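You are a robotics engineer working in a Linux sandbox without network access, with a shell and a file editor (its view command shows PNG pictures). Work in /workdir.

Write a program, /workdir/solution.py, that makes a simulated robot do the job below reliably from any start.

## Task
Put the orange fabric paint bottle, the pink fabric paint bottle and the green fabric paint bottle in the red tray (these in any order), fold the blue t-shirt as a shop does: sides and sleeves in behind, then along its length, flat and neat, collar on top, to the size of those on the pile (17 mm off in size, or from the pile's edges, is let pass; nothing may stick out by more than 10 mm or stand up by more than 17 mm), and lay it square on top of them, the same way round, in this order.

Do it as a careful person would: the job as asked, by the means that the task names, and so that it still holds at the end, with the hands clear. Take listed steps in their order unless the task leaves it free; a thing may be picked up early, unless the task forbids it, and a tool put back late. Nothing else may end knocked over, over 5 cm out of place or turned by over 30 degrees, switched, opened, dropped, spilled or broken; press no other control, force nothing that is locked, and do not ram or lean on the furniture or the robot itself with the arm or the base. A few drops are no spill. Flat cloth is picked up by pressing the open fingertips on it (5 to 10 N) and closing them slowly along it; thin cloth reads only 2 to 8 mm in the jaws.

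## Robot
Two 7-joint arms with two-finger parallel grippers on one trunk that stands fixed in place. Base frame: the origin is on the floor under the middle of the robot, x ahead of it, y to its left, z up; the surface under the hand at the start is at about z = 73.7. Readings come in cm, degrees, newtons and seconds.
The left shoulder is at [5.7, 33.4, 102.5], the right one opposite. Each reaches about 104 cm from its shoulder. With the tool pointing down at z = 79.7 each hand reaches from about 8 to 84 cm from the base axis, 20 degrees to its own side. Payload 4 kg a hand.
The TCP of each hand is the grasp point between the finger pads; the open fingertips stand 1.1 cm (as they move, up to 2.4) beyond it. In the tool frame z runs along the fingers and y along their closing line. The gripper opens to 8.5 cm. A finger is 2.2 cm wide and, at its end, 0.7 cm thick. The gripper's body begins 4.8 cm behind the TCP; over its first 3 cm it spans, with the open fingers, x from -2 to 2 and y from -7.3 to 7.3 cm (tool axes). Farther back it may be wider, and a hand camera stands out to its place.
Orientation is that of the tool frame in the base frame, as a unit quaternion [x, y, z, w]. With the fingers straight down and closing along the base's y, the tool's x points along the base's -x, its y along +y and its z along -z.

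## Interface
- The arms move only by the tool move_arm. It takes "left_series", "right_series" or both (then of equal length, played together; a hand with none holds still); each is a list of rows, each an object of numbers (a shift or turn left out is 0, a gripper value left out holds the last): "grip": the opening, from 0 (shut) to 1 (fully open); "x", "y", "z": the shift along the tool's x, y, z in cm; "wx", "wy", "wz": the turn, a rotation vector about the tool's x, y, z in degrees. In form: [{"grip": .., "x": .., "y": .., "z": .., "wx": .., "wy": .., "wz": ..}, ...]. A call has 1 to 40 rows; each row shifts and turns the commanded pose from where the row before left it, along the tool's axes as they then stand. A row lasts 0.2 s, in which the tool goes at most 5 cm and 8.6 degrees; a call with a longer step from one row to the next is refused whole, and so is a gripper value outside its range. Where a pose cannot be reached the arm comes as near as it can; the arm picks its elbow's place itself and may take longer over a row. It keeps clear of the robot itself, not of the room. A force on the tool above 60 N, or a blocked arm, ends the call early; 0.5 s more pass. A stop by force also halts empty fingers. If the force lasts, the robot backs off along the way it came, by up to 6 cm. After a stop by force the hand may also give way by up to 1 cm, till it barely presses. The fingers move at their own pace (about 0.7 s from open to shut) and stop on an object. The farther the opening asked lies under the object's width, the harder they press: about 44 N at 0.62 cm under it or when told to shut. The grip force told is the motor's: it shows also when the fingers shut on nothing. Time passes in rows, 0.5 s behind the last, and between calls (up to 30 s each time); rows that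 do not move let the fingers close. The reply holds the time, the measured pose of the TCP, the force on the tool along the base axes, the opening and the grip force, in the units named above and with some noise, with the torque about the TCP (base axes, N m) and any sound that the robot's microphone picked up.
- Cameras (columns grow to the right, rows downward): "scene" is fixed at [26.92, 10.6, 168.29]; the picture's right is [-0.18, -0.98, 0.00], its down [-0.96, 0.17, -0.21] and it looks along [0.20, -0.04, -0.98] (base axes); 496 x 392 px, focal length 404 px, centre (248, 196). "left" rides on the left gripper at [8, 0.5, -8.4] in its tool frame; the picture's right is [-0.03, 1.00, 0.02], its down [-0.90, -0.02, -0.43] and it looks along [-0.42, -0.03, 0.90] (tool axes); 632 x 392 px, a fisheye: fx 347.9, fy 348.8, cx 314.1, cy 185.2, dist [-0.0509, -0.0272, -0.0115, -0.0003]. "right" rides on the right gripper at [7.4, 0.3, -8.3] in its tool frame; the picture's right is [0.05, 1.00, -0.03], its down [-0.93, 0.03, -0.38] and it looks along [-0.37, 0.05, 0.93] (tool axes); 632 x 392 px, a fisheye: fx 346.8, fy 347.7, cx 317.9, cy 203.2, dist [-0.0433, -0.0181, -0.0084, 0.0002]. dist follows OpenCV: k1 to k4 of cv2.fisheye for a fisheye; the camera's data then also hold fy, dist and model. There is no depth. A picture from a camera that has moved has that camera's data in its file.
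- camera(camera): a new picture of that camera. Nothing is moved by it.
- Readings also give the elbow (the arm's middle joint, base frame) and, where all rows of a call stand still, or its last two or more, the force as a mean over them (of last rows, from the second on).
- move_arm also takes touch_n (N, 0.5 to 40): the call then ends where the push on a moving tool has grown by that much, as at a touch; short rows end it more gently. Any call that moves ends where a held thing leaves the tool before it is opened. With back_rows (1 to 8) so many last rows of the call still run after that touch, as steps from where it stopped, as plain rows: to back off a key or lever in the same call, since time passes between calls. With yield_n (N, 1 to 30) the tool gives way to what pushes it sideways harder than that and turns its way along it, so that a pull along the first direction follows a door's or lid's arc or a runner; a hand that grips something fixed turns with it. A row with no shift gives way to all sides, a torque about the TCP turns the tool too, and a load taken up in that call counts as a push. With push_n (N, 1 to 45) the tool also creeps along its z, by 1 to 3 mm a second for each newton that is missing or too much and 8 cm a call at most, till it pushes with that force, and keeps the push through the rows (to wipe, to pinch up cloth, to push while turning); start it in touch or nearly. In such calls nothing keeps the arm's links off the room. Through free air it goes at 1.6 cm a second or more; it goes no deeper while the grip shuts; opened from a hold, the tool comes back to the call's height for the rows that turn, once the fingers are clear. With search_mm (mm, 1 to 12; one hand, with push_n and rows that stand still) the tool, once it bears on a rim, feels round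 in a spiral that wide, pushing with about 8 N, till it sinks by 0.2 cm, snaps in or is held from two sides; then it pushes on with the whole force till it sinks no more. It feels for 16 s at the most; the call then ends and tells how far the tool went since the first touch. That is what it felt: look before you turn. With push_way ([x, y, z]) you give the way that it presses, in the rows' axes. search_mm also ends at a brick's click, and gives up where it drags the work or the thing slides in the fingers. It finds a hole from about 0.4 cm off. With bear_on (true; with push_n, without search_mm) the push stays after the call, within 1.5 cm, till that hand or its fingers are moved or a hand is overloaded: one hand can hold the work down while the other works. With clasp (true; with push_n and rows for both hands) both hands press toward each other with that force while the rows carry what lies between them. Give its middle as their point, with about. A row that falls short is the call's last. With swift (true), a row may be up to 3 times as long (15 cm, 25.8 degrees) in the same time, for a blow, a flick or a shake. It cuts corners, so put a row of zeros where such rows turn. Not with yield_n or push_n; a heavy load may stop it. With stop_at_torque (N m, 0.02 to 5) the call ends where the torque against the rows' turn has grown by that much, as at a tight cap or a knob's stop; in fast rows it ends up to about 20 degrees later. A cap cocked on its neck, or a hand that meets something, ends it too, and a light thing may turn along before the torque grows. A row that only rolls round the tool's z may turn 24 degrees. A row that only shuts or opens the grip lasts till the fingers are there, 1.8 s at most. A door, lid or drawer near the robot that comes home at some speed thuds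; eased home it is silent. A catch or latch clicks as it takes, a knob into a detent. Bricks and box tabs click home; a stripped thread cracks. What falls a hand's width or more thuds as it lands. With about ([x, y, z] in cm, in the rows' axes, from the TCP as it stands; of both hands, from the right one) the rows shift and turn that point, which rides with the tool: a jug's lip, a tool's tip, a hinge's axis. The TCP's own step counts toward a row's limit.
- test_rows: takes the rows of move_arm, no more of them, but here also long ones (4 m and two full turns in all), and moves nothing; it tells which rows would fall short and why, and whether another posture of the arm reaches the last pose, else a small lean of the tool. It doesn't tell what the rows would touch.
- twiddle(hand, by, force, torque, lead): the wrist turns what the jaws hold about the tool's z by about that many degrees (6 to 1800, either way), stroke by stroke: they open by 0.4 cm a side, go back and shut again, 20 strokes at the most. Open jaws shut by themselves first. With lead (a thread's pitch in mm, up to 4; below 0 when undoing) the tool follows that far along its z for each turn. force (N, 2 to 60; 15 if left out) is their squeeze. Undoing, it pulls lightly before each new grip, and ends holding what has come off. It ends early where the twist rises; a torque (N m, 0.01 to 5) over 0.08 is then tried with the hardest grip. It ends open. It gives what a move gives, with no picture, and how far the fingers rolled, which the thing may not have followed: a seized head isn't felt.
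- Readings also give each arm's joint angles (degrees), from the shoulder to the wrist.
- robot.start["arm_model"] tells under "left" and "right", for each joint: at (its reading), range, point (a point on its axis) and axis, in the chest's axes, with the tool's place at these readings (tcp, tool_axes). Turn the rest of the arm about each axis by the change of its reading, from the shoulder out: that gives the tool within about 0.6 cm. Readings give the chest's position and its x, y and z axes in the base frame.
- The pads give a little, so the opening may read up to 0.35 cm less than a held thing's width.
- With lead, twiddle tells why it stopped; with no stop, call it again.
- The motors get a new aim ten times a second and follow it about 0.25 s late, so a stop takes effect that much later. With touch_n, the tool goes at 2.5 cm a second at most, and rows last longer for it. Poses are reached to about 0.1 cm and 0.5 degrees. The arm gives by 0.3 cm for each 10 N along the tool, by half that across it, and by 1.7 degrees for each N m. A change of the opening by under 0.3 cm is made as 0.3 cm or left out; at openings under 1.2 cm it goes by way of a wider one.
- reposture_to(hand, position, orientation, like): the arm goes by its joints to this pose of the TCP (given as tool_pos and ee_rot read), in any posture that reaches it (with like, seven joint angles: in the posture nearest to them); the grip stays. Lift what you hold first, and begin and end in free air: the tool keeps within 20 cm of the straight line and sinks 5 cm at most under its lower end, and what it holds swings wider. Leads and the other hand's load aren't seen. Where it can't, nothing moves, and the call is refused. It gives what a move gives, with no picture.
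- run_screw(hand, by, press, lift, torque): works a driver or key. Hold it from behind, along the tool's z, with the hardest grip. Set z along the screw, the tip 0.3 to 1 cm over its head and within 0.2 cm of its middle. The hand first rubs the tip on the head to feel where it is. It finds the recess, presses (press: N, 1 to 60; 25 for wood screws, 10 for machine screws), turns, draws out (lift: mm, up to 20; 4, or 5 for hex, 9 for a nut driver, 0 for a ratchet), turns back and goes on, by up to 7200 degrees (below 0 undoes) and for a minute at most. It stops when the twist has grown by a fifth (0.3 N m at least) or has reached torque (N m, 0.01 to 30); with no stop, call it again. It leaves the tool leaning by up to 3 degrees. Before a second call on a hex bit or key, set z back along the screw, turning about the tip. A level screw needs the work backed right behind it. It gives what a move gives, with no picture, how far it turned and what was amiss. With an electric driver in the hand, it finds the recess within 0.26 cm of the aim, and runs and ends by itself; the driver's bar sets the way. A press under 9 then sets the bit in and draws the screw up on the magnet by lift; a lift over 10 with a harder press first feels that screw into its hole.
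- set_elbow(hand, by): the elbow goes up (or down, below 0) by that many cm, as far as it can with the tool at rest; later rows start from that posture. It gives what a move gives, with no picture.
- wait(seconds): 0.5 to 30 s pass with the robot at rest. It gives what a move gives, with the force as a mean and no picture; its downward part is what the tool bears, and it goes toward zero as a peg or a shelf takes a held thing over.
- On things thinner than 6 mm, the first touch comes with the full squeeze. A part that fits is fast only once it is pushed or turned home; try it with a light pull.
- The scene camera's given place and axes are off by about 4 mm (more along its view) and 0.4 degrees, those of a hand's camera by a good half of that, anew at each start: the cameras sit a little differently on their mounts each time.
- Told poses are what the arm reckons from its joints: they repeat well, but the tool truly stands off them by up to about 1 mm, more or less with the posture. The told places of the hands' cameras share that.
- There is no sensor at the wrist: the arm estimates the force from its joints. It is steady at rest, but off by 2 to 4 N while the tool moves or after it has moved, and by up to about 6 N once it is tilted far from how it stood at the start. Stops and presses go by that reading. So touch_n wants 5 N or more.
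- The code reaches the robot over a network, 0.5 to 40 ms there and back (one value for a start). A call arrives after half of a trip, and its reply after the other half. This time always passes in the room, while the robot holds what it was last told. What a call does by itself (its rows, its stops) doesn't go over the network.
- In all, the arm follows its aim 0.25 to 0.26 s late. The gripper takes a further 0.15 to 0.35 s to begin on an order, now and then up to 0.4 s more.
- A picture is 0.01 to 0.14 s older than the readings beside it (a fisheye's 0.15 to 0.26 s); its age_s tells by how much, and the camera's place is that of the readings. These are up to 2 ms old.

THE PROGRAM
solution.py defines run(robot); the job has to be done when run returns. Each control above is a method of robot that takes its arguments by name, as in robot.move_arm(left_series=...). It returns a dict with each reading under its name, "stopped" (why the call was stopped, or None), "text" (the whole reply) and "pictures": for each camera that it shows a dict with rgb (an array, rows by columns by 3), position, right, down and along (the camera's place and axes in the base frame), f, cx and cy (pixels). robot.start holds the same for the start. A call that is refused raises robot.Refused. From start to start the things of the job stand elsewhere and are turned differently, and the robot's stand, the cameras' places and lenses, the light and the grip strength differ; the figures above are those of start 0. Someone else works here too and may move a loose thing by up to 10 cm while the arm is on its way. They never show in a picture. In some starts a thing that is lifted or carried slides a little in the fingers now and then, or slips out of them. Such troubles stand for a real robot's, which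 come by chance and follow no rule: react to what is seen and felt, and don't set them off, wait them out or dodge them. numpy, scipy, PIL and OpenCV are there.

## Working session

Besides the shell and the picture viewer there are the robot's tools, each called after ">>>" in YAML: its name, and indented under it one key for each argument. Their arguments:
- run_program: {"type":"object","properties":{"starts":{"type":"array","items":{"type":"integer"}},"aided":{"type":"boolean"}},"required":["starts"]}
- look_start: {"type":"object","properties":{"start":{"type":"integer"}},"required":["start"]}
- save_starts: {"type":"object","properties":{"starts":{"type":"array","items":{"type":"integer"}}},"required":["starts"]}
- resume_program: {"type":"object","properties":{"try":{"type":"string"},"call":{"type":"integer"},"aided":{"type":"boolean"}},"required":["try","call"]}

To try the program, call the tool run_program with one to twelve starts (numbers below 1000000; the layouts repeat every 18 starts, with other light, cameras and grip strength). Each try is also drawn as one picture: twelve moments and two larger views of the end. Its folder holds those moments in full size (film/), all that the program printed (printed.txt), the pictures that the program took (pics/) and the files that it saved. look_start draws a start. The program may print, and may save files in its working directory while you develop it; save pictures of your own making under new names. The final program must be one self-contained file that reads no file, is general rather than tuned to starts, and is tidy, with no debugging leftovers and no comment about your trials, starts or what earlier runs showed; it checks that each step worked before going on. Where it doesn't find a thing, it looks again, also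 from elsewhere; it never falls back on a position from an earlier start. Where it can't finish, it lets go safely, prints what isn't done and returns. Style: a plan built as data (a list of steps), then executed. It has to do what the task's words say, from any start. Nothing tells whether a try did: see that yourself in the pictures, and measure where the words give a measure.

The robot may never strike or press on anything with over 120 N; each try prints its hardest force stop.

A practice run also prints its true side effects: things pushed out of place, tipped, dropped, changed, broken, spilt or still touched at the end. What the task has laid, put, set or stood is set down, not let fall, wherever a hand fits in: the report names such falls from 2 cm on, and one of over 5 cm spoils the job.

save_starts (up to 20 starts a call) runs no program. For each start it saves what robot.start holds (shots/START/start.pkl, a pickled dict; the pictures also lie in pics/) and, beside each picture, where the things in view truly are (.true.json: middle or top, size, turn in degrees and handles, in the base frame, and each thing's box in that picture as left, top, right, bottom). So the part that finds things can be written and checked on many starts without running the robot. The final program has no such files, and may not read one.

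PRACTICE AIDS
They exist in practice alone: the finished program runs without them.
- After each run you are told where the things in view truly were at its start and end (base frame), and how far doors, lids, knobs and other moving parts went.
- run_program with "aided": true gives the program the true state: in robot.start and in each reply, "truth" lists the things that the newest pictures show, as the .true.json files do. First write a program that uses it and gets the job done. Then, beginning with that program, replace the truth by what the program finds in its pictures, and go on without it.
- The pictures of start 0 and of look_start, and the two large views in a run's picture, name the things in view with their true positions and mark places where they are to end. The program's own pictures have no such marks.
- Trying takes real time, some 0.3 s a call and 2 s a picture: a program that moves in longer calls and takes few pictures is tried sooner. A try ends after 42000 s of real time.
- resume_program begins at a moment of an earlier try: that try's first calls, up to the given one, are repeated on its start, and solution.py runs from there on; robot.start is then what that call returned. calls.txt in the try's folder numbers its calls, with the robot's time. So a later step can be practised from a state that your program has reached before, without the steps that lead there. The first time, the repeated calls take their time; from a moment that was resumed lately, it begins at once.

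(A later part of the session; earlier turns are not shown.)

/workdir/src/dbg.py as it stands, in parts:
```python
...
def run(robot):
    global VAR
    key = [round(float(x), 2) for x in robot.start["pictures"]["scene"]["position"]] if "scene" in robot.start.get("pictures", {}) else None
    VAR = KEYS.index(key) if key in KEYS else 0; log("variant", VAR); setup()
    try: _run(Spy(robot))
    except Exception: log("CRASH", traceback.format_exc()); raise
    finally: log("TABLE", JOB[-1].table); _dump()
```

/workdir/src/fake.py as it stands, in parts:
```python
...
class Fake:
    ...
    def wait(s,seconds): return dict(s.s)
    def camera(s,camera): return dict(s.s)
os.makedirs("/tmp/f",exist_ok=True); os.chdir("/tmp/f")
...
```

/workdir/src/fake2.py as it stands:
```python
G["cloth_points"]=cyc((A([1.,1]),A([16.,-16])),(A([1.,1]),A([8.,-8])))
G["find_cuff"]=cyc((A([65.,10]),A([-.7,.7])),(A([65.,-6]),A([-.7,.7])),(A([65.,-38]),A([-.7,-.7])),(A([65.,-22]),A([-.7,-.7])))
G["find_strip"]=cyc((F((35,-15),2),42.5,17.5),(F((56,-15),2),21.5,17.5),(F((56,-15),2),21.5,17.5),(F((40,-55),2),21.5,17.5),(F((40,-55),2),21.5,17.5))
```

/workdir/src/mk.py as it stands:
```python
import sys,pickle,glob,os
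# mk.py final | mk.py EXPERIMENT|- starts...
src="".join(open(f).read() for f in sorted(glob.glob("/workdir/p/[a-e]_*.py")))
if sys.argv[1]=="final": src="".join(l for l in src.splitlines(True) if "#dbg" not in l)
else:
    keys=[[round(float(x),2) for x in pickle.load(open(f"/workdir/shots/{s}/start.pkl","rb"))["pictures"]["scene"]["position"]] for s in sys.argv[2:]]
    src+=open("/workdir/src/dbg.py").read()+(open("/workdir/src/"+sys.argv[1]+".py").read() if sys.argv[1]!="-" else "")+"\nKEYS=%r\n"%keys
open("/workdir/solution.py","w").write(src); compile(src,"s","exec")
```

>>> run_program:
  starts: [1008,1009,1010,1013,1014,1017,1020,1021,14,1023,1024,1025]
  aided: true

```text
start 1008: the program crashed; ended at 10 s after 4 calls; force stops 0; side effects: none; picture: runs/016_start1008/film.png
truly, at the start (base frame, cm): fabric paint bottle middle [41.4, 22.7, 78.2], turned -169.0 degrees; red tray top [56.2, 20.8, 74.1], turned -84.0 degrees; fabric paint bottle middle [39.6, 10.8, 78.2], turned -84.0 degrees; fabric paint bottle middle [45.0, 16.5, 78.2], turned -98.0 degrees; blue t-shirt middle [63.0, -8.2, 74.0], its own corners (two of the hem, then the upper outer ends) [[42.3, -28.0, 73.9], [38.8, 5.0, 73.9], [72.4, 17.1, 73.9], [66.5, -17.3, 76.2]], the middle of its top edge [83.5, -7.0, 73.9], 97% lying open; bottle tray middle [56.2, 20.8, 74.8], turned -84.0 degrees
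truly, at the end (base frame, cm): fabric paint bottle middle [41.4, 22.7, 78.2], turned -169.0 degrees; red tray top [56.2, 20.8, 74.1], turned -84.0 degrees; fabric paint bottle middle [39.6, 10.8, 78.2], turned -84.0 degrees; fabric paint bottle middle [45.0, 16.5, 78.2], turned -98.0 degrees; blue t-shirt middle [63.0, -8.2, 74.0], its own corners (two of the hem, then the upper outer ends) [[42.3, -28.0, 73.9], [38.8, 5.0, 73.9], [72.4, 17.1, 73.9], [66.5, -17.3, 76.2]], the middle of its top edge [83.5, -7.0, 73.9], 97% lying open; bottle tray middle [56.2, 20.8, 74.8], turned -84.0 degrees; folded white t-shirt middle [70.8, -51.3, 76.6]; folded yellow t-shirt middle [71.4, -50.6, 74.7]
Traceback (most recent call last):
  File "solution.py", line 1031, in run
    try: _run(Spy(robot))
         ~~~~^^^^^^^^^^^^
  File "solution.py", line 968, in run
    step(job, *arguments)
    ~~~~^^^^^^^^^^^^^^^^^
  File "solution.py", line 611, in feel_table
    self.see_shirt()
    ~~~~~~~~~~~~~~^^
  File "solution.py", line 590, in see_shirt
    views, (self.shirt, self.scale) = self.search(
                                      ~~~~~~~~~~~^
  File "solution.py", line 577, in search
    views = self.scan(hand, np.add(place, shift), height + up, apart)
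  File "solution.py", line 571, in scan
    views.append(arms.view(hand))
                 ~~~~~~~~~^^^^^^
  File "solution.py", line 431, in view
    picture = self.robot.camera(camera=hand)["pictures"][hand]
              ~~~~~~~~~~~~~~~~~^^^^^^^^^^^^^
  File "solution.py", line 998, in call
    SHOTS.append(dict(who=_who(), cam=h, pic=pic, pose=j.arms.measured(h), op=j.arms.opening(h), truth=r.get("truth"), z=j.table, shirt=fr(j.shirt), pile=fr(j.pile), size=(j.pile_length, j.pile_width), t=r["time"]))
                                                                                                                                                                                                            ~^^^^^^^^
KeyError: 'time'

start 1009: the program crashed; ended at 15 s after 4 calls; force stops 0; side effects: none; picture: runs/016_start1009/film.png
truly, at the start (base frame, cm): fabric paint bottle middle [27.2, 15.5, 77.9], turned -88.0 degrees; red tray top [46.5, 12.1, 73.7], turned -94.0 degrees; fabric paint bottle middle [33.9, 14.5, 77.9], turned -78.0 degrees; fabric paint bottle middle [34.2, 2.8, 77.9], turned -78.0 degrees; blue t-shirt middle [48.7, -18.7, 73.6], its own corners (two of the hem, then the upper outer ends) [[25.0, -32.8, 74.7], [26.5, -0.8, 73.5], [61.7, 5.9, 73.6], [58.6, -44.5, 73.6]], the middle of its top edge [68.9, -19.9, 73.5], 100% lying open; bottle tray middle [46.5, 12.1, 74.5], turned -94.0 degrees; ribbon reel middle [80.3, 40.9, 74.4], turned -62.0 degrees
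truly, at the end (base frame, cm): fabric paint bottle middle [27.2, 15.5, 77.9], turned -88.0 degrees; red tray top [46.5, 12.1, 73.7], turned -94.0 degrees; fabric paint bottle middle [33.9, 14.5, 77.9], turned -78.0 degrees; fabric paint bottle middle [34.2, 2.8, 77.9], turned -78.0 degrees; blue t-shirt middle [48.7, -18.7, 73.6], its own corners (two of the hem, then the upper outer ends) [[25.0, -32.8, 74.7], [26.5, -0.8, 73.5], [61.7, 5.9, 73.6], [58.6, -44.5, 73.6]], the middle of its top edge [68.9, -19.9, 73.5], 100% lying open; folded white t-shirt middle [40.3, -56.7, 76.3]; folded yellow t-shirt middle [40.9, -56.1, 74.3]; bottle tray middle [46.5, 12.1, 74.5], turned -94.0 degrees
Traceback (most recent call last):
  File "solution.py", line 1031, in run
    try: _run(Spy(robot))
         ~~~~^^^^^^^^^^^^
  File "solution.py", line 968, in run
    step(job, *arguments)
    ~~~~^^^^^^^^^^^^^^^^^
  File "solution.py", line 611, in feel_table
    self.see_shirt()
    ~~~~~~~~~~~~~~^^
  File "solution.py", line 590, in see_shirt
    views, (self.shirt, self.scale) = self.search(
                                      ~~~~~~~~~~~^
  File "solution.py", line 577, in search
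    views = self.scan(hand, np.add(place, shift), height + up, apart)
  File "solution.py", line 571, in scan
    views.append(arms.view(hand))
                 ~~~~~~~~~^^^^^^
  File "solution.py", line 431, in view
    picture = self.robot.camera(camera=hand)["pictures"][hand]
              ~~~~~~~~~~~~~~~~~^^^^^^^^^^^^^
  File "solution.py", line 998, in call
    SHOTS.append(dict(who=_who(), cam=h, pic=pic, pose=j.arms.measured(h), op=j.arms.opening(h), truth=r.get("truth"), z=j.table, shirt=fr(j.shirt), pile=fr(j.pile), size=(j.pile_length, j.pile_width), t=r["time"]))
                                                                                                                                                                                                            ~^^^^^^^^
KeyError: 'time'

start 1010: the program crashed; ended at 16 s after 4 calls; force stops 0; side effects: none; picture: runs/016_start1010/film.png
truly, at the start (base frame, cm): fabric paint bottle middle [32.5, 13.3, 80.2], turned -84.0 degrees; red tray top [48.7, 8.0, 75.4], turned -97.0 degrees; fabric paint bottle middle [33.6, 8.5, 80.2], turned -105.0 degrees; fabric paint bottle middle [41.4, -1.3, 80.2], turned -93.0 degrees; blue t-shirt middle [49.2, -22.8, 75.2], its own corners (two of the hem, then the upper outer ends) [[24.7, -36.8, 75.1], [28.2, -3.7, 75.2], [63.8, 0.8, 75.2], [57.6, -48.7, 75.6]], the middle of its top edge [68.9, -25.4, 75.1], 100% lying open; bottle tray middle [48.7, 8.0, 76.0], turned -97.0 degrees
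truly, at the end (base frame, cm): fabric paint bottle middle [32.5, 13.3, 80.2], turned -84.0 degrees; red tray top [48.7, 8.0, 75.4], turned -97.0 degrees; fabric paint bottle middle [33.6, 8.5, 80.2], turned -105.0 degrees; fabric paint bottle middle [41.4, -1.3, 80.2], turned -93.0 degrees; blue t-shirt middle [49.2, -22.8, 75.2], its own corners (two of the hem, then the upper outer ends) [[24.7, -36.8, 75.1], [28.2, -3.7, 75.2], [63.8, 0.8, 75.2], [57.6, -48.7, 75.6]], the middle of its top edge [68.9, -25.4, 75.1], 100% lying open
Traceback (most recent call last):
  File "solution.py", line 1031, in run
    try: _run(Spy(robot))
         ~~~~^^^^^^^^^^^^
  File "solution.py", line 968, in run
    step(job, *arguments)
    ~~~~^^^^^^^^^^^^^^^^^
  File "solution.py", line 611, in feel_table
    self.see_shirt()
    ~~~~~~~~~~~~~~^^
  File "solution.py", line 590, in see_shirt
    views, (self.shirt, self.scale) = self.search(
                                      ~~~~~~~~~~~^
  File "solution.py", line 577, in search
    views = self.scan(hand, np.add(place, shift), height + up, apart)
  File "solution.py", line 571, in scan
    views.append(arms.view(hand))
                 ~~~~~~~~~^^^^^^
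  File "solution.py", line 431, in view
    picture = self.robot.camera(camera=hand)["pictures"][hand]
              ~~~~~~~~~~~~~~~~~^^^^^^^^^^^^^
  File "solution.py", line 998, in call
    SHOTS.append(dict(who=_who(), cam=h, pic=pic, pose=j.arms.measured(h), op=j.arms.opening(h), truth=r.get("truth"), z=j.table, shirt=fr(j.shirt), pile=fr(j.pile), size=(j.pile_length, j.pile_width), t=r["time"]))
                                                                                                                                                                                                            ~^^^^^^^^
KeyError: 'time'

start 1013: the program crashed; ended at 24 s after 4 calls; force stops 0; side effects: none; picture: runs/016_start1013/film.png
truly, at the start (base frame, cm): fabric paint bottle middle [38.7, -0.4, 79.0], turned -179.0 degrees; red tray top [53.7, 1.7, 74.4], turned -93.0 degrees; fabric paint bottle middle [35.1, 7.5, 79.0], turned -30.0 degrees; fabric paint bottle middle [34.0, -8.2, 79.0], turned -91.0 degrees; blue t-shirt middle [56.2, -28.9, 74.3], its own corners (two of the hem, then the upper outer ends) [[41.0, -36.7, 76.7], [33.7, -11.2, 74.2], [68.9, -4.4, 74.3], [66.1, -54.8, 74.2]], the middle of its top edge [76.2, -30.1, 74.2], 100% lying open; bottle tray middle [53.7, 1.7, 75.1], turned -93.0 degrees; folded white t-shirt middle [39.4, -73.9, 77.0]
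truly, at the end (base frame, cm): fabric paint bottle middle [38.7, -0.4, 79.0], turned -179.0 degrees; red tray top [53.7, 1.7, 74.4], turned -93.0 degrees; fabric paint bottle middle [35.1, 7.5, 79.0], turned -30.0 degrees; fabric paint bottle middle [34.0, -8.2, 79.0], turned -91.0 degrees; blue t-shirt middle [56.2, -28.9, 74.3], its own corners (two of the hem, then the upper outer ends) [[41.0, -36.7, 76.7], [33.7, -11.2, 74.2], [68.9, -4.4, 74.3], [66.1, -54.8, 74.2]], the middle of its top edge [76.2, -30.1, 74.2], 100% lying open
Traceback (most recent call last):
  File "solution.py", line 1031, in run
    try: _run(Spy(robot))
         ~~~~^^^^^^^^^^^^
  File "solution.py", line 968, in run
    step(job, *arguments)
    ~~~~^^^^^^^^^^^^^^^^^
  File "solution.py", line 611, in feel_table
    self.see_shirt()
    ~~~~~~~~~~~~~~^^
  File "solution.py", line 590, in see_shirt
    views, (self.shirt, self.scale) = self.search(
                                      ~~~~~~~~~~~^
  File "solution.py", line 577, in search
    views = self.scan(hand, np.add(place, shift), height + up, apart)
  File "solution.py", line 571, in scan
    views.append(arms.view(hand))
                 ~~~~~~~~~^^^^^^
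  File "solution.py", line 431, in view
    picture = self.robot.camera(camera=hand)["pictures"][hand]
              ~~~~~~~~~~~~~~~~~^^^^^^^^^^^^^
  File "solution.py", line 998, in call
    SHOTS.append(dict(who=_who(), cam=h, pic=pic, pose=j.arms.measured(h), op=j.arms.opening(h), truth=r.get("truth"), z=j.table, shirt=fr(j.shirt), pile=fr(j.pile), size=(j.pile_length, j.pile_width), t=r["time"]))
                                                                                                                                                                                                            ~^^^^^^^^
KeyError: 'time'

start 1014: the program crashed; ended at 15 s after 4 calls; force stops 0; side effects: none; picture: runs/016_start1014/film.png
truly, at the start (base frame, cm): fabric paint bottle middle [40.8, 11.1, 78.2], turned -100.0 degrees; red tray top [58.1, 14.6, 73.5], turned -86.0 degrees; fabric paint bottle middle [39.3, 18.7, 78.2], turned -38.0 degrees; fabric paint bottle middle [49.4, 3.1, 78.2], turned -73.0 degrees; blue t-shirt middle [64.9, -15.1, 73.5], its own corners (two of the hem, then the upper outer ends) [[54.7, -18.4, 74.7], [40.2, -0.8, 73.3], [74.1, 10.6, 73.4], [77.9, -39.8, 73.4]], the middle of its top edge [84.8, -13.9, 73.3], 99% lying open; bottle tray middle [58.1, 14.6, 74.2], turned -86.0 degrees
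truly, at the end (base frame, cm): fabric paint bottle middle [40.8, 11.1, 78.2], turned -100.0 degrees; red tray top [58.1, 14.6, 73.5], turned -86.0 degrees; fabric paint bottle middle [39.3, 18.7, 78.2], turned -38.0 degrees; fabric paint bottle middle [49.4, 3.1, 78.2], turned -73.0 degrees; blue t-shirt middle [64.9, -15.1, 73.5], its own corners (two of the hem, then the upper outer ends) [[54.7, -18.4, 74.7], [40.2, -0.8, 73.3], [74.1, 10.6, 73.4], [77.9, -39.8, 73.4]], the middle of its top edge [84.8, -13.9, 73.3], 99% lying open; folded white t-shirt middle [63.2, -60.4, 76.1]; folded yellow t-shirt middle [62.9, -59.6, 74.1]
Traceback (most recent call last):
  File "solution.py", line 1031, in run
    try: _run(Spy(robot))
         ~~~~^^^^^^^^^^^^
  File "solution.py", line 968, in run
    step(job, *arguments)
    ~~~~^^^^^^^^^^^^^^^^^
  File "solution.py", line 611, in feel_table
    self.see_shirt()
    ~~~~~~~~~~~~~~^^
  File "solution.py", line 590, in see_shirt
    views, (self.shirt, self.scale) = self.search(
                                      ~~~~~~~~~~~^
  File "solution.py", line 577, in search
    views = self.scan(hand, np.add(place, shift), height + up, apart)
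  File "solution.py", line 571, in scan
    views.append(arms.view(hand))
                 ~~~~~~~~~^^^^^^
  File "solution.py", line 431, in view
    picture = self.robot.camera(camera=hand)["pictures"][hand]
              ~~~~~~~~~~~~~~~~~^^^^^^^^^^^^^
  File "solution.py", line 998, in call
    SHOTS.append(dict(who=_who(), cam=h, pic=pic, pose=j.arms.measured(h), op=j.arms.opening(h), truth=r.get("truth"), z=j.table, shirt=fr(j.shirt), pile=fr(j.pile), size=(j.pile_length, j.pile_width), t=r["time"]))
                                                                                                                                                                                                            ~^^^^^^^^
KeyError: 'time'

start 1017: the program crashed; ended at 16 s after 4 calls; force stops 0; side effects: none; picture: runs/016_start1017/film.png
truly, at the start (base frame, cm): fabric paint bottle middle [33.4, 19.5, 79.2], turned 178.0 degrees; red tray top [46.9, 14.1, 75.1], turned -92.0 degrees; fabric paint bottle middle [28.0, 6.7, 79.2], turned -104.0 degrees; fabric paint bottle middle [38.6, 3.9, 79.2], turned -91.0 degrees; blue t-shirt middle [49.8, -16.8, 75.0], its own corners (two of the hem, then the upper outer ends) [[26.5, -32.5, 74.8], [27.4, 0.7, 74.8], [59.1, -6.2, 75.9], [61.2, -41.7, 74.9]], the middle of its top edge [69.9, -16.4, 74.8], 100% lying open; bottle tray middle [46.9, 14.1, 75.8], turned -92.0 degrees
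truly, at the end (base frame, cm): fabric paint bottle middle [33.4, 19.5, 79.2], turned 178.0 degrees; red tray top [46.9, 14.1, 75.1], turned -92.0 degrees; fabric paint bottle middle [28.0, 6.7, 79.2], turned -104.0 degrees; fabric paint bottle middle [38.6, 3.9, 79.2], turned -91.0 degrees; blue t-shirt middle [49.8, -16.8, 75.0], its own corners (two of the hem, then the upper outer ends) [[26.5, -32.5, 74.8], [27.4, 0.7, 74.8], [59.1, -6.2, 75.9], [61.2, -41.7, 74.9]], the middle of its top edge [69.9, -16.4, 74.8], 100% lying open; bottle tray middle [46.9, 14.1, 75.8], turned -92.0 degrees
Traceback (most recent call last):
  File "solution.py", line 1031, in run
    try: _run(Spy(robot))
         ~~~~^^^^^^^^^^^^
  File "solution.py", line 968, in run
    step(job, *arguments)
    ~~~~^^^^^^^^^^^^^^^^^
  File "solution.py", line 611, in feel_table
    self.see_shirt()
    ~~~~~~~~~~~~~~^^
  File "solution.py", line 590, in see_shirt
    views, (self.shirt, self.scale) = self.search(
                                      ~~~~~~~~~~~^
  File "solution.py", line 577, in search
    views = self.scan(hand, np.add(place, shift), height + up, apart)
  File "solution.py", line 571, in scan
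    views.append(arms.view(hand))
                 ~~~~~~~~~^^^^^^
  File "solution.py", line 431, in view
    picture = self.robot.camera(camera=hand)["pictures"][hand]
              ~~~~~~~~~~~~~~~~~^^^^^^^^^^^^^
  File "solution.py", line 998, in call
    SHOTS.append(dict(who=_who(), cam=h, pic=pic, pose=j.arms.measured(h), op=j.arms.opening(h), truth=r.get("truth"), z=j.table, shirt=fr(j.shirt), pile=fr(j.pile), size=(j.pile_length, j.pile_width), t=r["time"]))
                                                                                                                                                                                                            ~^^^^^^^^
KeyError: 'time'

start 1020: the program crashed; ended at 10 s after 4 calls; force stops 0; side effects: none; picture: runs/016_start1020/film.png
truly, at the start (base frame, cm): 
truly, at the end (base frame, cm): fabric paint bottle middle [37.9, 27.3, 79.2], turned 17.0 degrees; red tray top [44.4, 17.1, 74.8], turned -92.0 degrees; fabric paint bottle middle [31.4, 20.6, 79.2], turned -100.0 degrees; fabric paint bottle middle [29.1, 8.7, 79.2], turned -80.0 degrees; blue t-shirt middle [47.9, -13.1, 74.7], its own corners (two of the hem, then the upper outer ends) [[38.5, -13.8, 76.1], [24.8, 3.7, 74.6], [59.8, 11.2, 74.6], [57.8, -39.2, 74.6]], the middle of its top edge [67.6, -14.3, 74.5], 97% lying open; folded white t-shirt middle [51.8, -56.3, 77.3]; bottle tray middle [44.4, 17.1, 75.4], turned -92.0 degrees; folded yellow t-shirt middle [52.7, -56.1, 75.3]; ribbon reel middle [76.7, 46.0, 75.4], turned 61.0 degrees
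Traceback (most recent call last):
  File "solution.py", line 1031, in run
    try: _run(Spy(robot))
         ~~~~^^^^^^^^^^^^
  File "solution.py", line 968, in run
    step(job, *arguments)
    ~~~~^^^^^^^^^^^^^^^^^
  File "solution.py", line 611, in feel_table
    self.see_shirt()
    ~~~~~~~~~~~~~~^^
  File "solution.py", line 590, in see_shirt
    views, (self.shirt, self.scale) = self.search(
                                      ~~~~~~~~~~~^
  File "solution.py", line 577, in search
    views = self.scan(hand, np.add(place, shift), height + up, apart)
  File "solution.py", line 571, in scan
    views.append(arms.view(hand))
                 ~~~~~~~~~^^^^^^
  File "solution.py", line 431, in view
    picture = self.robot.camera(camera=hand)["pictures"][hand]
              ~~~~~~~~~~~~~~~~~^^^^^^^^^^^^^
  File "solution.py", line 998, in call
    SHOTS.append(dict(who=_who(), cam=h, pic=pic, pose=j.arms.measured(h), op=j.arms.opening(h), truth=r.get("truth"), z=j.table, shirt=fr(j.shirt), pile=fr(j.pile), size=(j.pile_length, j.pile_width), t=r["time"]))
                                                                                                                                                                                                            ~^^^^^^^^
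KeyError: 'time'

start 1021: the program crashed; ended at 15 s after 4 calls; force stops 0; side effects: none; picture: runs/016_start1021/film.png
truly, at the start (base frame, cm): fabric paint bottle middle [51.4, 24.4, 78.3], turned -145.0 degrees; red tray top [59.2, 12.1, 74.2], turned -88.0 degrees; fabric paint bottle middle [40.8, 10.4, 78.3], turned -14.0 degrees; fabric paint bottle middle [56.2, 1.2, 78.3], turned -83.0 degrees; blue t-shirt middle [65.1, -17.8, 74.1], its own corners (two of the hem, then the upper outer ends) [[60.5, -21.5, 75.8], [40.6, -2.9, 74.2], [74.9, 7.3, 74.0], [76.7, -43.0, 74.0]], the middle of its top edge [84.6, -17.5, 73.9], 94% lying open; bottle tray middle [59.2, 12.1, 74.9], turned -88.0 degrees
truly, at the end (base frame, cm): fabric paint bottle middle [51.4, 24.4, 78.3], turned -145.0 degrees; red tray top [59.2, 12.1, 74.2], turned -88.0 degrees; fabric paint bottle middle [40.8, 10.4, 78.3], turned -14.0 degrees; fabric paint bottle middle [56.2, 1.2, 78.3], turned -83.0 degrees; blue t-shirt middle [65.1, -17.8, 74.1], its own corners (two of the hem, then the upper outer ends) [[60.5, -21.5, 75.8], [40.6, -2.9, 74.2], [74.9, 7.3, 74.0], [76.7, -43.0, 74.0]], the middle of its top edge [84.6, -17.5, 73.9], 94% lying open; folded white t-shirt middle [59.7, -63.1, 76.7]
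Traceback (most recent call last):
  File "solution.py", line 1031, in run
    try: _run(Spy(robot))
         ~~~~^^^^^^^^^^^^
  File "solution.py", line 968, in run
    step(job, *arguments)
    ~~~~^^^^^^^^^^^^^^^^^
  File "solution.py", line 611, in feel_table
    self.see_shirt()
    ~~~~~~~~~~~~~~^^
  File "solution.py", line 590, in see_shirt
    views, (self.shirt, self.scale) = self.search(
                                      ~~~~~~~~~~~^
  File "solution.py", line 577, in search
    views = self.scan(hand, np.add(place, shift), height + up, apart)
  File "solution.py", line 571, in scan
    views.append(arms.view(hand))
                 ~~~~~~~~~^^^^^^
  File "solution.py", line 431, in view
    picture = self.robot.camera(camera=hand)["pictures"][hand]
              ~~~~~~~~~~~~~~~~~^^^^^^^^^^^^^
  File "solution.py", line 998, in call
    SHOTS.append(dict(who=_who(), cam=h, pic=pic, pose=j.arms.measured(h), op=j.arms.opening(h), truth=r.get("truth"), z=j.table, shirt=fr(j.shirt), pile=fr(j.pile), size=(j.pile_length, j.pile_width), t=r["time"]))
                                                                                                                                                                                                            ~^^^^^^^^
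KeyError: 'time'

start 14: the program crashed; ended at 16 s after 4 calls; force stops 0; side effects: none; picture: runs/016_start14/film.png
truly, at the start (base frame, cm): fabric paint bottle middle [44.0, 17.1, 79.5], turned -86.0 degrees; red tray top [59.2, 13.8, 74.9], turned -96.0 degrees; fabric paint bottle middle [40.5, 12.0, 79.5], turned -112.0 degrees; fabric paint bottle middle [57.1, 4.1, 79.5], turned -101.0 degrees; blue t-shirt middle [61.3, -16.7, 74.9], its own corners (two of the hem, then the upper outer ends) [[56.8, -24.6, 76.4], [39.0, 1.1, 75.7], [74.3, 7.1, 74.7], [69.3, -43.1, 74.8]], the middle of its top edge [80.5, -18.9, 74.7], 93% lying open; bottle tray middle [59.2, 13.8, 75.6], turned -96.0 degrees
truly, at the end (base frame, cm): fabric paint bottle middle [44.0, 17.1, 79.5], turned -86.0 degrees; red tray top [59.2, 13.8, 74.9], turned -96.0 degrees; fabric paint bottle middle [40.5, 12.0, 79.5], turned -112.0 degrees; fabric paint bottle middle [57.1, 4.1, 79.5], turned -101.0 degrees; blue t-shirt middle [61.3, -16.7, 74.9], its own corners (two of the hem, then the upper outer ends) [[56.8, -24.6, 76.4], [39.0, 1.1, 75.7], [74.3, 7.1, 74.7], [69.3, -43.1, 74.8]], the middle of its top edge [80.5, -18.9, 74.7], 93% lying open; folded white t-shirt middle [53.3, -62.7, 77.5]; folded yellow t-shirt middle [52.8, -61.9, 75.5]
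Traceback (most recent call last):
  File "solution.py", line 1031, in run
    try: _run(Spy(robot))
         ~~~~^^^^^^^^^^^^
  File "solution.py", line 968, in run
    step(job, *arguments)
    ~~~~^^^^^^^^^^^^^^^^^
  File "solution.py", line 611, in feel_table
    self.see_shirt()
    ~~~~~~~~~~~~~~^^
  File "solution.py", line 590, in see_shirt
    views, (self.shirt, self.scale) = self.search(
                                      ~~~~~~~~~~~^
  File "solution.py", line 577, in search
    views = self.scan(hand, np.add(place, shift), height + up, apart)
  File "solution.py", line 571, in scan
    views.append(arms.view(hand))
                 ~~~~~~~~~^^^^^^
  File "solution.py", line 431, in view
    picture = self.robot.camera(camera=hand)["pictures"][hand]
              ~~~~~~~~~~~~~~~~~^^^^^^^^^^^^^
  File "solution.py", line 998, in call
    SHOTS.append(dict(who=_who(), cam=h, pic=pic, pose=j.arms.measured(h), op=j.arms.opening(h), truth=r.get("truth"), z=j.table, shirt=fr(j.shirt), pile=fr(j.pile), size=(j.pile_length, j.pile_width), t=r["time"]))
                                                                                                                                                                                                            ~^^^^^^^^
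KeyError: 'time'

start 1023: the program crashed; ended at 10 s after 4 calls; force stops 0; side effects: none; picture: runs/016_start1023/film.png
truly, at the start (base frame, cm): fabric paint bottle middle [42.1, 21.7, 79.4], turned -89.0 degrees; red tray top [56.6, 19.8, 75.2], turned -84.0 degrees; fabric paint bottle middle [42.6, 15.9, 79.4], turned -44.0 degrees; fabric paint bottle middle [39.0, 8.2, 79.4], turned -80.0 degrees; blue t-shirt middle [63.5, -10.3, 75.1], its own corners (two of the hem, then the upper outer ends) [[42.2, -29.0, 74.9], [38.9, 4.2, 74.9], [73.1, 6.9, 76.1], [77.6, -33.9, 75.0]], the middle of its top edge [83.5, -7.8, 74.9], 100% lying open; bottle tray middle [56.6, 19.8, 75.9], turned -84.0 degrees; ribbon reel middle [85.3, 52.2, 75.9], turned -130.0 degrees
truly, at the end (base frame, cm): fabric paint bottle middle [42.1, 21.7, 79.4], turned -89.0 degrees; red tray top [56.6, 19.8, 75.2], turned -84.0 degrees; fabric paint bottle middle [42.6, 15.9, 79.4], turned -44.0 degrees; fabric paint bottle middle [39.0, 8.2, 79.4], turned -80.0 degrees; blue t-shirt middle [63.5, -10.3, 75.1], its own corners (two of the hem, then the upper outer ends) [[42.2, -29.0, 74.9], [38.9, 4.2, 74.9], [73.1, 6.9, 76.1], [77.6, -33.9, 75.0]], the middle of its top edge [83.5, -7.8, 74.9], 100% lying open; bottle tray middle [56.6, 19.8, 75.9], turned -84.0 degrees; folded white t-shirt middle [70.0, -52.8, 77.7]; folded yellow t-shirt middle [69.9, -51.9, 75.7]
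Traceback (most recent call last):
  File "solution.py", line 1031, in run
    try: _run(Spy(robot))
         ~~~~^^^^^^^^^^^^
  File "solution.py", line 968, in run
    step(job, *arguments)
    ~~~~^^^^^^^^^^^^^^^^^
  File "solution.py", line 611, in feel_table
    self.see_shirt()
    ~~~~~~~~~~~~~~^^
  File "solution.py", line 590, in see_shirt
    views, (self.shirt, self.scale) = self.search(
                                      ~~~~~~~~~~~^
  File "solution.py", line 577, in search
    views = self.scan(hand, np.add(place, shift), height + up, apart)
  File "solution.py", line 571, in scan
    views.append(arms.view(hand))
                 ~~~~~~~~~^^^^^^
  File "solution.py", line 431, in view
    picture = self.robot.camera(camera=hand)["pictures"][hand]
              ~~~~~~~~~~~~~~~~~^^^^^^^^^^^^^
  File "solution.py", line 998, in call
    SHOTS.append(dict(who=_who(), cam=h, pic=pic, pose=j.arms.measured(h), op=j.arms.opening(h), truth=r.get("truth"), z=j.table, shirt=fr(j.shirt), pile=fr(j.pile), size=(j.pile_length, j.pile_width), t=r["time"]))
                                                                                                                                                                                                            ~^^^^^^^^
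KeyError: 'time'

start 1024: the program crashed; ended at 15 s after 4 calls; force stops 0; side effects: none; picture: runs/016_start1024/film.png
truly, at the start (base frame, cm): fabric paint bottle middle [31.9, 20.4, 78.5], turned -178.0 degrees; red tray top [47.1, 18.2, 73.8], turned -89.0 degrees; fabric paint bottle middle [36.7, 29.7, 78.5], turned -7.0 degrees; fabric paint bottle middle [45.3, 7.6, 78.5], turned -78.0 degrees; blue t-shirt middle [52.0, -12.5, 73.6], its own corners (two of the hem, then the upper outer ends) [[29.0, -29.3, 73.5], [35.1, -9.1, 75.7], [62.7, 13.2, 73.6], [63.9, -37.2, 73.7]], the middle of its top edge [72.1, -11.8, 73.5], 100% lying open; bottle tray middle [47.1, 18.2, 74.4], turned -89.0 degrees
truly, at the end (base frame, cm): fabric paint bottle middle [31.9, 20.4, 78.5], turned -178.0 degrees; red tray top [47.1, 18.2, 73.8], turned -89.0 degrees; fabric paint bottle middle [36.7, 29.7, 78.5], turned -7.0 degrees; fabric paint bottle middle [45.3, 7.6, 78.5], turned -78.0 degrees; blue t-shirt middle [52.0, -12.5, 73.6], its own corners (two of the hem, then the upper outer ends) [[29.0, -29.3, 73.5], [35.1, -9.1, 75.7], [62.7, 13.2, 73.6], [63.9, -37.2, 73.7]], the middle of its top edge [72.1, -11.8, 73.5], 100% lying open; folded white t-shirt middle [47.2, -51.6, 76.3]; folded yellow t-shirt middle [47.8, -50.9, 74.3]; bottle tray middle [47.1, 18.2, 74.4], turned -89.0 degrees
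Traceback (most recent call last):
  File "solution.py", line 1031, in run
    try: _run(Spy(robot))
         ~~~~^^^^^^^^^^^^
  File "solution.py", line 968, in run
    step(job, *arguments)
    ~~~~^^^^^^^^^^^^^^^^^
  File "solution.py", line 611, in feel_table
    self.see_shirt()
    ~~~~~~~~~~~~~~^^
  File "solution.py", line 590, in see_shirt
    views, (self.shirt, self.scale) = self.search(
                                      ~~~~~~~~~~~^
  File "solution.py", line 577, in search
    views = self.scan(hand, np.add(place, shift), height + up, apart)
  File "solution.py", line 571, in scan
    views.append(arms.view(hand))
                 ~~~~~~~~~^^^^^^
  File "solution.py", line 431, in view
    picture = self.robot.camera(camera=hand)["pictures"][hand]
              ~~~~~~~~~~~~~~~~~^^^^^^^^^^^^^
  File "solution.py", line 998, in call
    SHOTS.append(dict(who=_who(), cam=h, pic=pic, pose=j.arms.measured(h), op=j.arms.opening(h), truth=r.get("truth"), z=j.table, shirt=fr(j.shirt), pile=fr(j.pile), size=(j.pile_length, j.pile_width), t=r["time"]))
                                                                                                                                                                                                            ~^^^^^^^^
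KeyError: 'time'

start 1025: the program crashed; ended at 16 s after 4 calls; force stops 0; side effects: none; picture: runs/016_start1025/film.png
truly, at the start (base frame, cm): fabric paint bottle middle [34.4, 14.6, 77.7], turned -113.0 degrees; red tray top [47.6, 15.4, 73.5], turned -90.0 degrees; fabric paint bottle middle [47.0, 25.3, 77.7], turned -109.0 degrees; fabric paint bottle middle [33.3, 7.7, 77.7], turned -101.0 degrees; blue t-shirt middle [51.6, -15.1, 73.5], its own corners (two of the hem, then the upper outer ends) [[28.8, -31.8, 73.3], [28.7, 1.5, 73.3], [63.8, 9.5, 73.4], [63.9, -39.4, 73.8]], the middle of its top edge [66.8, -15.9, 74.9], 98% lying open; bottle tray middle [47.6, 15.4, 74.2], turned -90.0 degrees
truly, at the end (base frame, cm): fabric paint bottle middle [34.4, 14.6, 77.7], turned -113.0 degrees; red tray top [47.6, 15.4, 73.5], turned -90.0 degrees; fabric paint bottle middle [47.0, 25.3, 77.7], turned -109.0 degrees; fabric paint bottle middle [33.3, 7.7, 77.7], turned -101.0 degrees; blue t-shirt middle [51.6, -15.1, 73.5], its own corners (two of the hem, then the upper outer ends) [[28.8, -31.8, 73.3], [28.7, 1.5, 73.3], [63.8, 9.5, 73.4], [63.9, -39.4, 73.8]], the middle of its top edge [66.8, -15.9, 74.9], 98% lying open; bottle tray middle [47.6, 15.4, 74.2], turned -90.0 degrees; folded white t-shirt middle [47.7, -61.5, 76.1]; folded yellow t-shirt middle [48.4, -60.9, 74.1]
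Traceback (most recent call last):
  File "solution.py", line 1031, in run
    try: _run(Spy(robot))
         ~~~~^^^^^^^^^^^^
  File "solution.py", line 968, in run
    step(job, *arguments)
    ~~~~^^^^^^^^^^^^^^^^^
  File "solution.py", line 611, in feel_table
    self.see_shirt()
    ~~~~~~~~~~~~~~^^
  File "solution.py", line 590, in see_shirt
    views, (self.shirt, self.scale) = self.search(
                                      ~~~~~~~~~~~^
  File "solution.py", line 577, in search
    views = self.scan(hand, np.add(place, shift), height + up, apart)
  File "solution.py", line 571, in scan
    views.append(arms.view(hand))
                 ~~~~~~~~~^^^^^^
  File "solution.py", line 431, in view
    picture = self.robot.camera(camera=hand)["pictures"][hand]
              ~~~~~~~~~~~~~~~~~^^^^^^^^^^^^^
  File "solution.py", line 998, in call
    SHOTS.append(dict(who=_who(), cam=h, pic=pic, pose=j.arms.measured(h), op=j.arms.opening(h), truth=r.get("truth"), z=j.table, shirt=fr(j.shirt), pile=fr(j.pile), size=(j.pile_length, j.pile_width), t=r["time"]))
                                                                                                                                                                                                            ~^^^^^^^^
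KeyError: 'time'
```

```bash
cd /workdir; sed -i 's/t=r\["time"\]))/t=j.arms.told["time"]))/; s/except Exception: log("CRASH", traceback.format_exc()); raise/except Exception: log("CRASH", traceback.format_exc()); builtins.print("CRASH, see log")/' src/dbg.py; sed -i 's/def camera(s,camera): return dict(s.s)/def camera(s,camera): return dict(pictures=s.s["pictures"])/' src/fake.py; python3 src/mk.py x1 && python3 src/fake.py; cut -c1-200 runs/016_start1013/log.txt | head -5
```

```text
ok 92.30000000000001
variant 0
 t 11.0 feel_table/park l 0 [ 42.   45.  101.  -90.2   0.    0.2] F [0.0, -0.1, -1.1] open 8.51 0.1 [ 18  13  45  98  -9  73 -60]
 t 23.4 feel_table/see_shirt/search/scan r 0 [ 52.  -34.  107.  -90.2   0.   15.1] F [0.9, 0.2, 0.1] open 8.51 0.0 [-36  27 -40  71   2  87  88]
 t 24.3 feel_table/see_shirt/search/scan r 2 [ 52.  -34.  107.  -90.2   0.   15.1] F [0.9, 0.2, 0.1] open 8.51 0.0 [-36  27 -40  71   2  87  88]
CRASH Traceback (most recent call last):
```

>>> run_program:
  starts: [1014,1017]
  aided: true

```text
start 1014: the program ran to its end; ended at 175 s after 114 calls; force stops 0; side effects: none; picture: runs/017_start1014/film.png
truly, at the start (base frame, cm): fabric paint bottle middle [40.8, 11.1, 78.2], turned -100.0 degrees; red tray top [58.1, 14.6, 73.5], turned -86.0 degrees; fabric paint bottle middle [39.3, 18.7, 78.2], turned -38.0 degrees; fabric paint bottle middle [49.4, 3.1, 78.2], turned -73.0 degrees; blue t-shirt middle [64.9, -15.1, 73.5], its own corners (two of the hem, then the upper outer ends) [[54.7, -18.4, 74.7], [40.2, -0.8, 73.3], [74.1, 10.6, 73.4], [77.9, -39.8, 73.4]], the middle of its top edge [84.8, -13.9, 73.3], 99% lying open; bottle tray middle [58.1, 14.6, 74.2], turned -86.0 degrees
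truly, at the end (base frame, cm): fabric paint bottle middle [61.2, 18.1, 78.6], turned -117.0 degrees; red tray top [58.1, 14.6, 73.5], turned -86.0 degrees; fabric paint bottle middle [53.3, 17.3, 78.6], turned -77.0 degrees; fabric paint bottle middle [57.6, 10.9, 78.6], turned -45.0 degrees; blue t-shirt middle [64.6, -15.5, 73.4], its own corners (two of the hem, then the upper outer ends) [[43.3, -32.7, 74.4], [40.2, -0.8, 73.5], [74.1, 10.6, 73.4], [77.9, -39.8, 73.4]], the middle of its top edge [84.8, -13.9, 73.3], 100% lying open; bottle tray middle [58.1, 14.6, 74.2], turned -86.0 degrees

start 1017: the program ran to its end; ended at 193 s after 111 calls; force stops 0; side effects: none; picture: runs/017_start1017/film.png
truly, at the start (base frame, cm): fabric paint bottle middle [33.4, 19.5, 79.2], turned 178.0 degrees; red tray top [46.9, 14.1, 75.1], turned -92.0 degrees; fabric paint bottle middle [28.0, 6.7, 79.2], turned -104.0 degrees; fabric paint bottle middle [38.6, 3.9, 79.2], turned -91.0 degrees; blue t-shirt middle [49.8, -16.8, 75.0], its own corners (two of the hem, then the upper outer ends) [[26.5, -32.5, 74.8], [27.4, 0.7, 74.8], [59.1, -6.2, 75.9], [61.2, -41.7, 74.9]], the middle of its top edge [69.9, -16.4, 74.8], 100% lying open; bottle tray middle [46.9, 14.1, 75.8], turned -92.0 degrees
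truly, at the end (base frame, cm): fabric paint bottle middle [50.4, 16.9, 79.6], turned 158.0 degrees; red tray top [46.9, 14.1, 75.1], turned -92.0 degrees; fabric paint bottle middle [42.0, 17.2, 79.6], turned -128.0 degrees; fabric paint bottle middle [46.0, 10.2, 79.6], turned -58.0 degrees; blue t-shirt middle [49.9, -16.3, 74.9], its own corners (two of the hem, then the upper outer ends) [[26.5, -32.5, 74.8], [27.4, 0.7, 74.8], [61.5, 8.2, 75.5], [61.2, -41.7, 74.9]], the middle of its top edge [69.9, -16.4, 74.8], 100% lying open; bottle tray middle [46.9, 14.1, 75.8], turned -92.0 degrees
```

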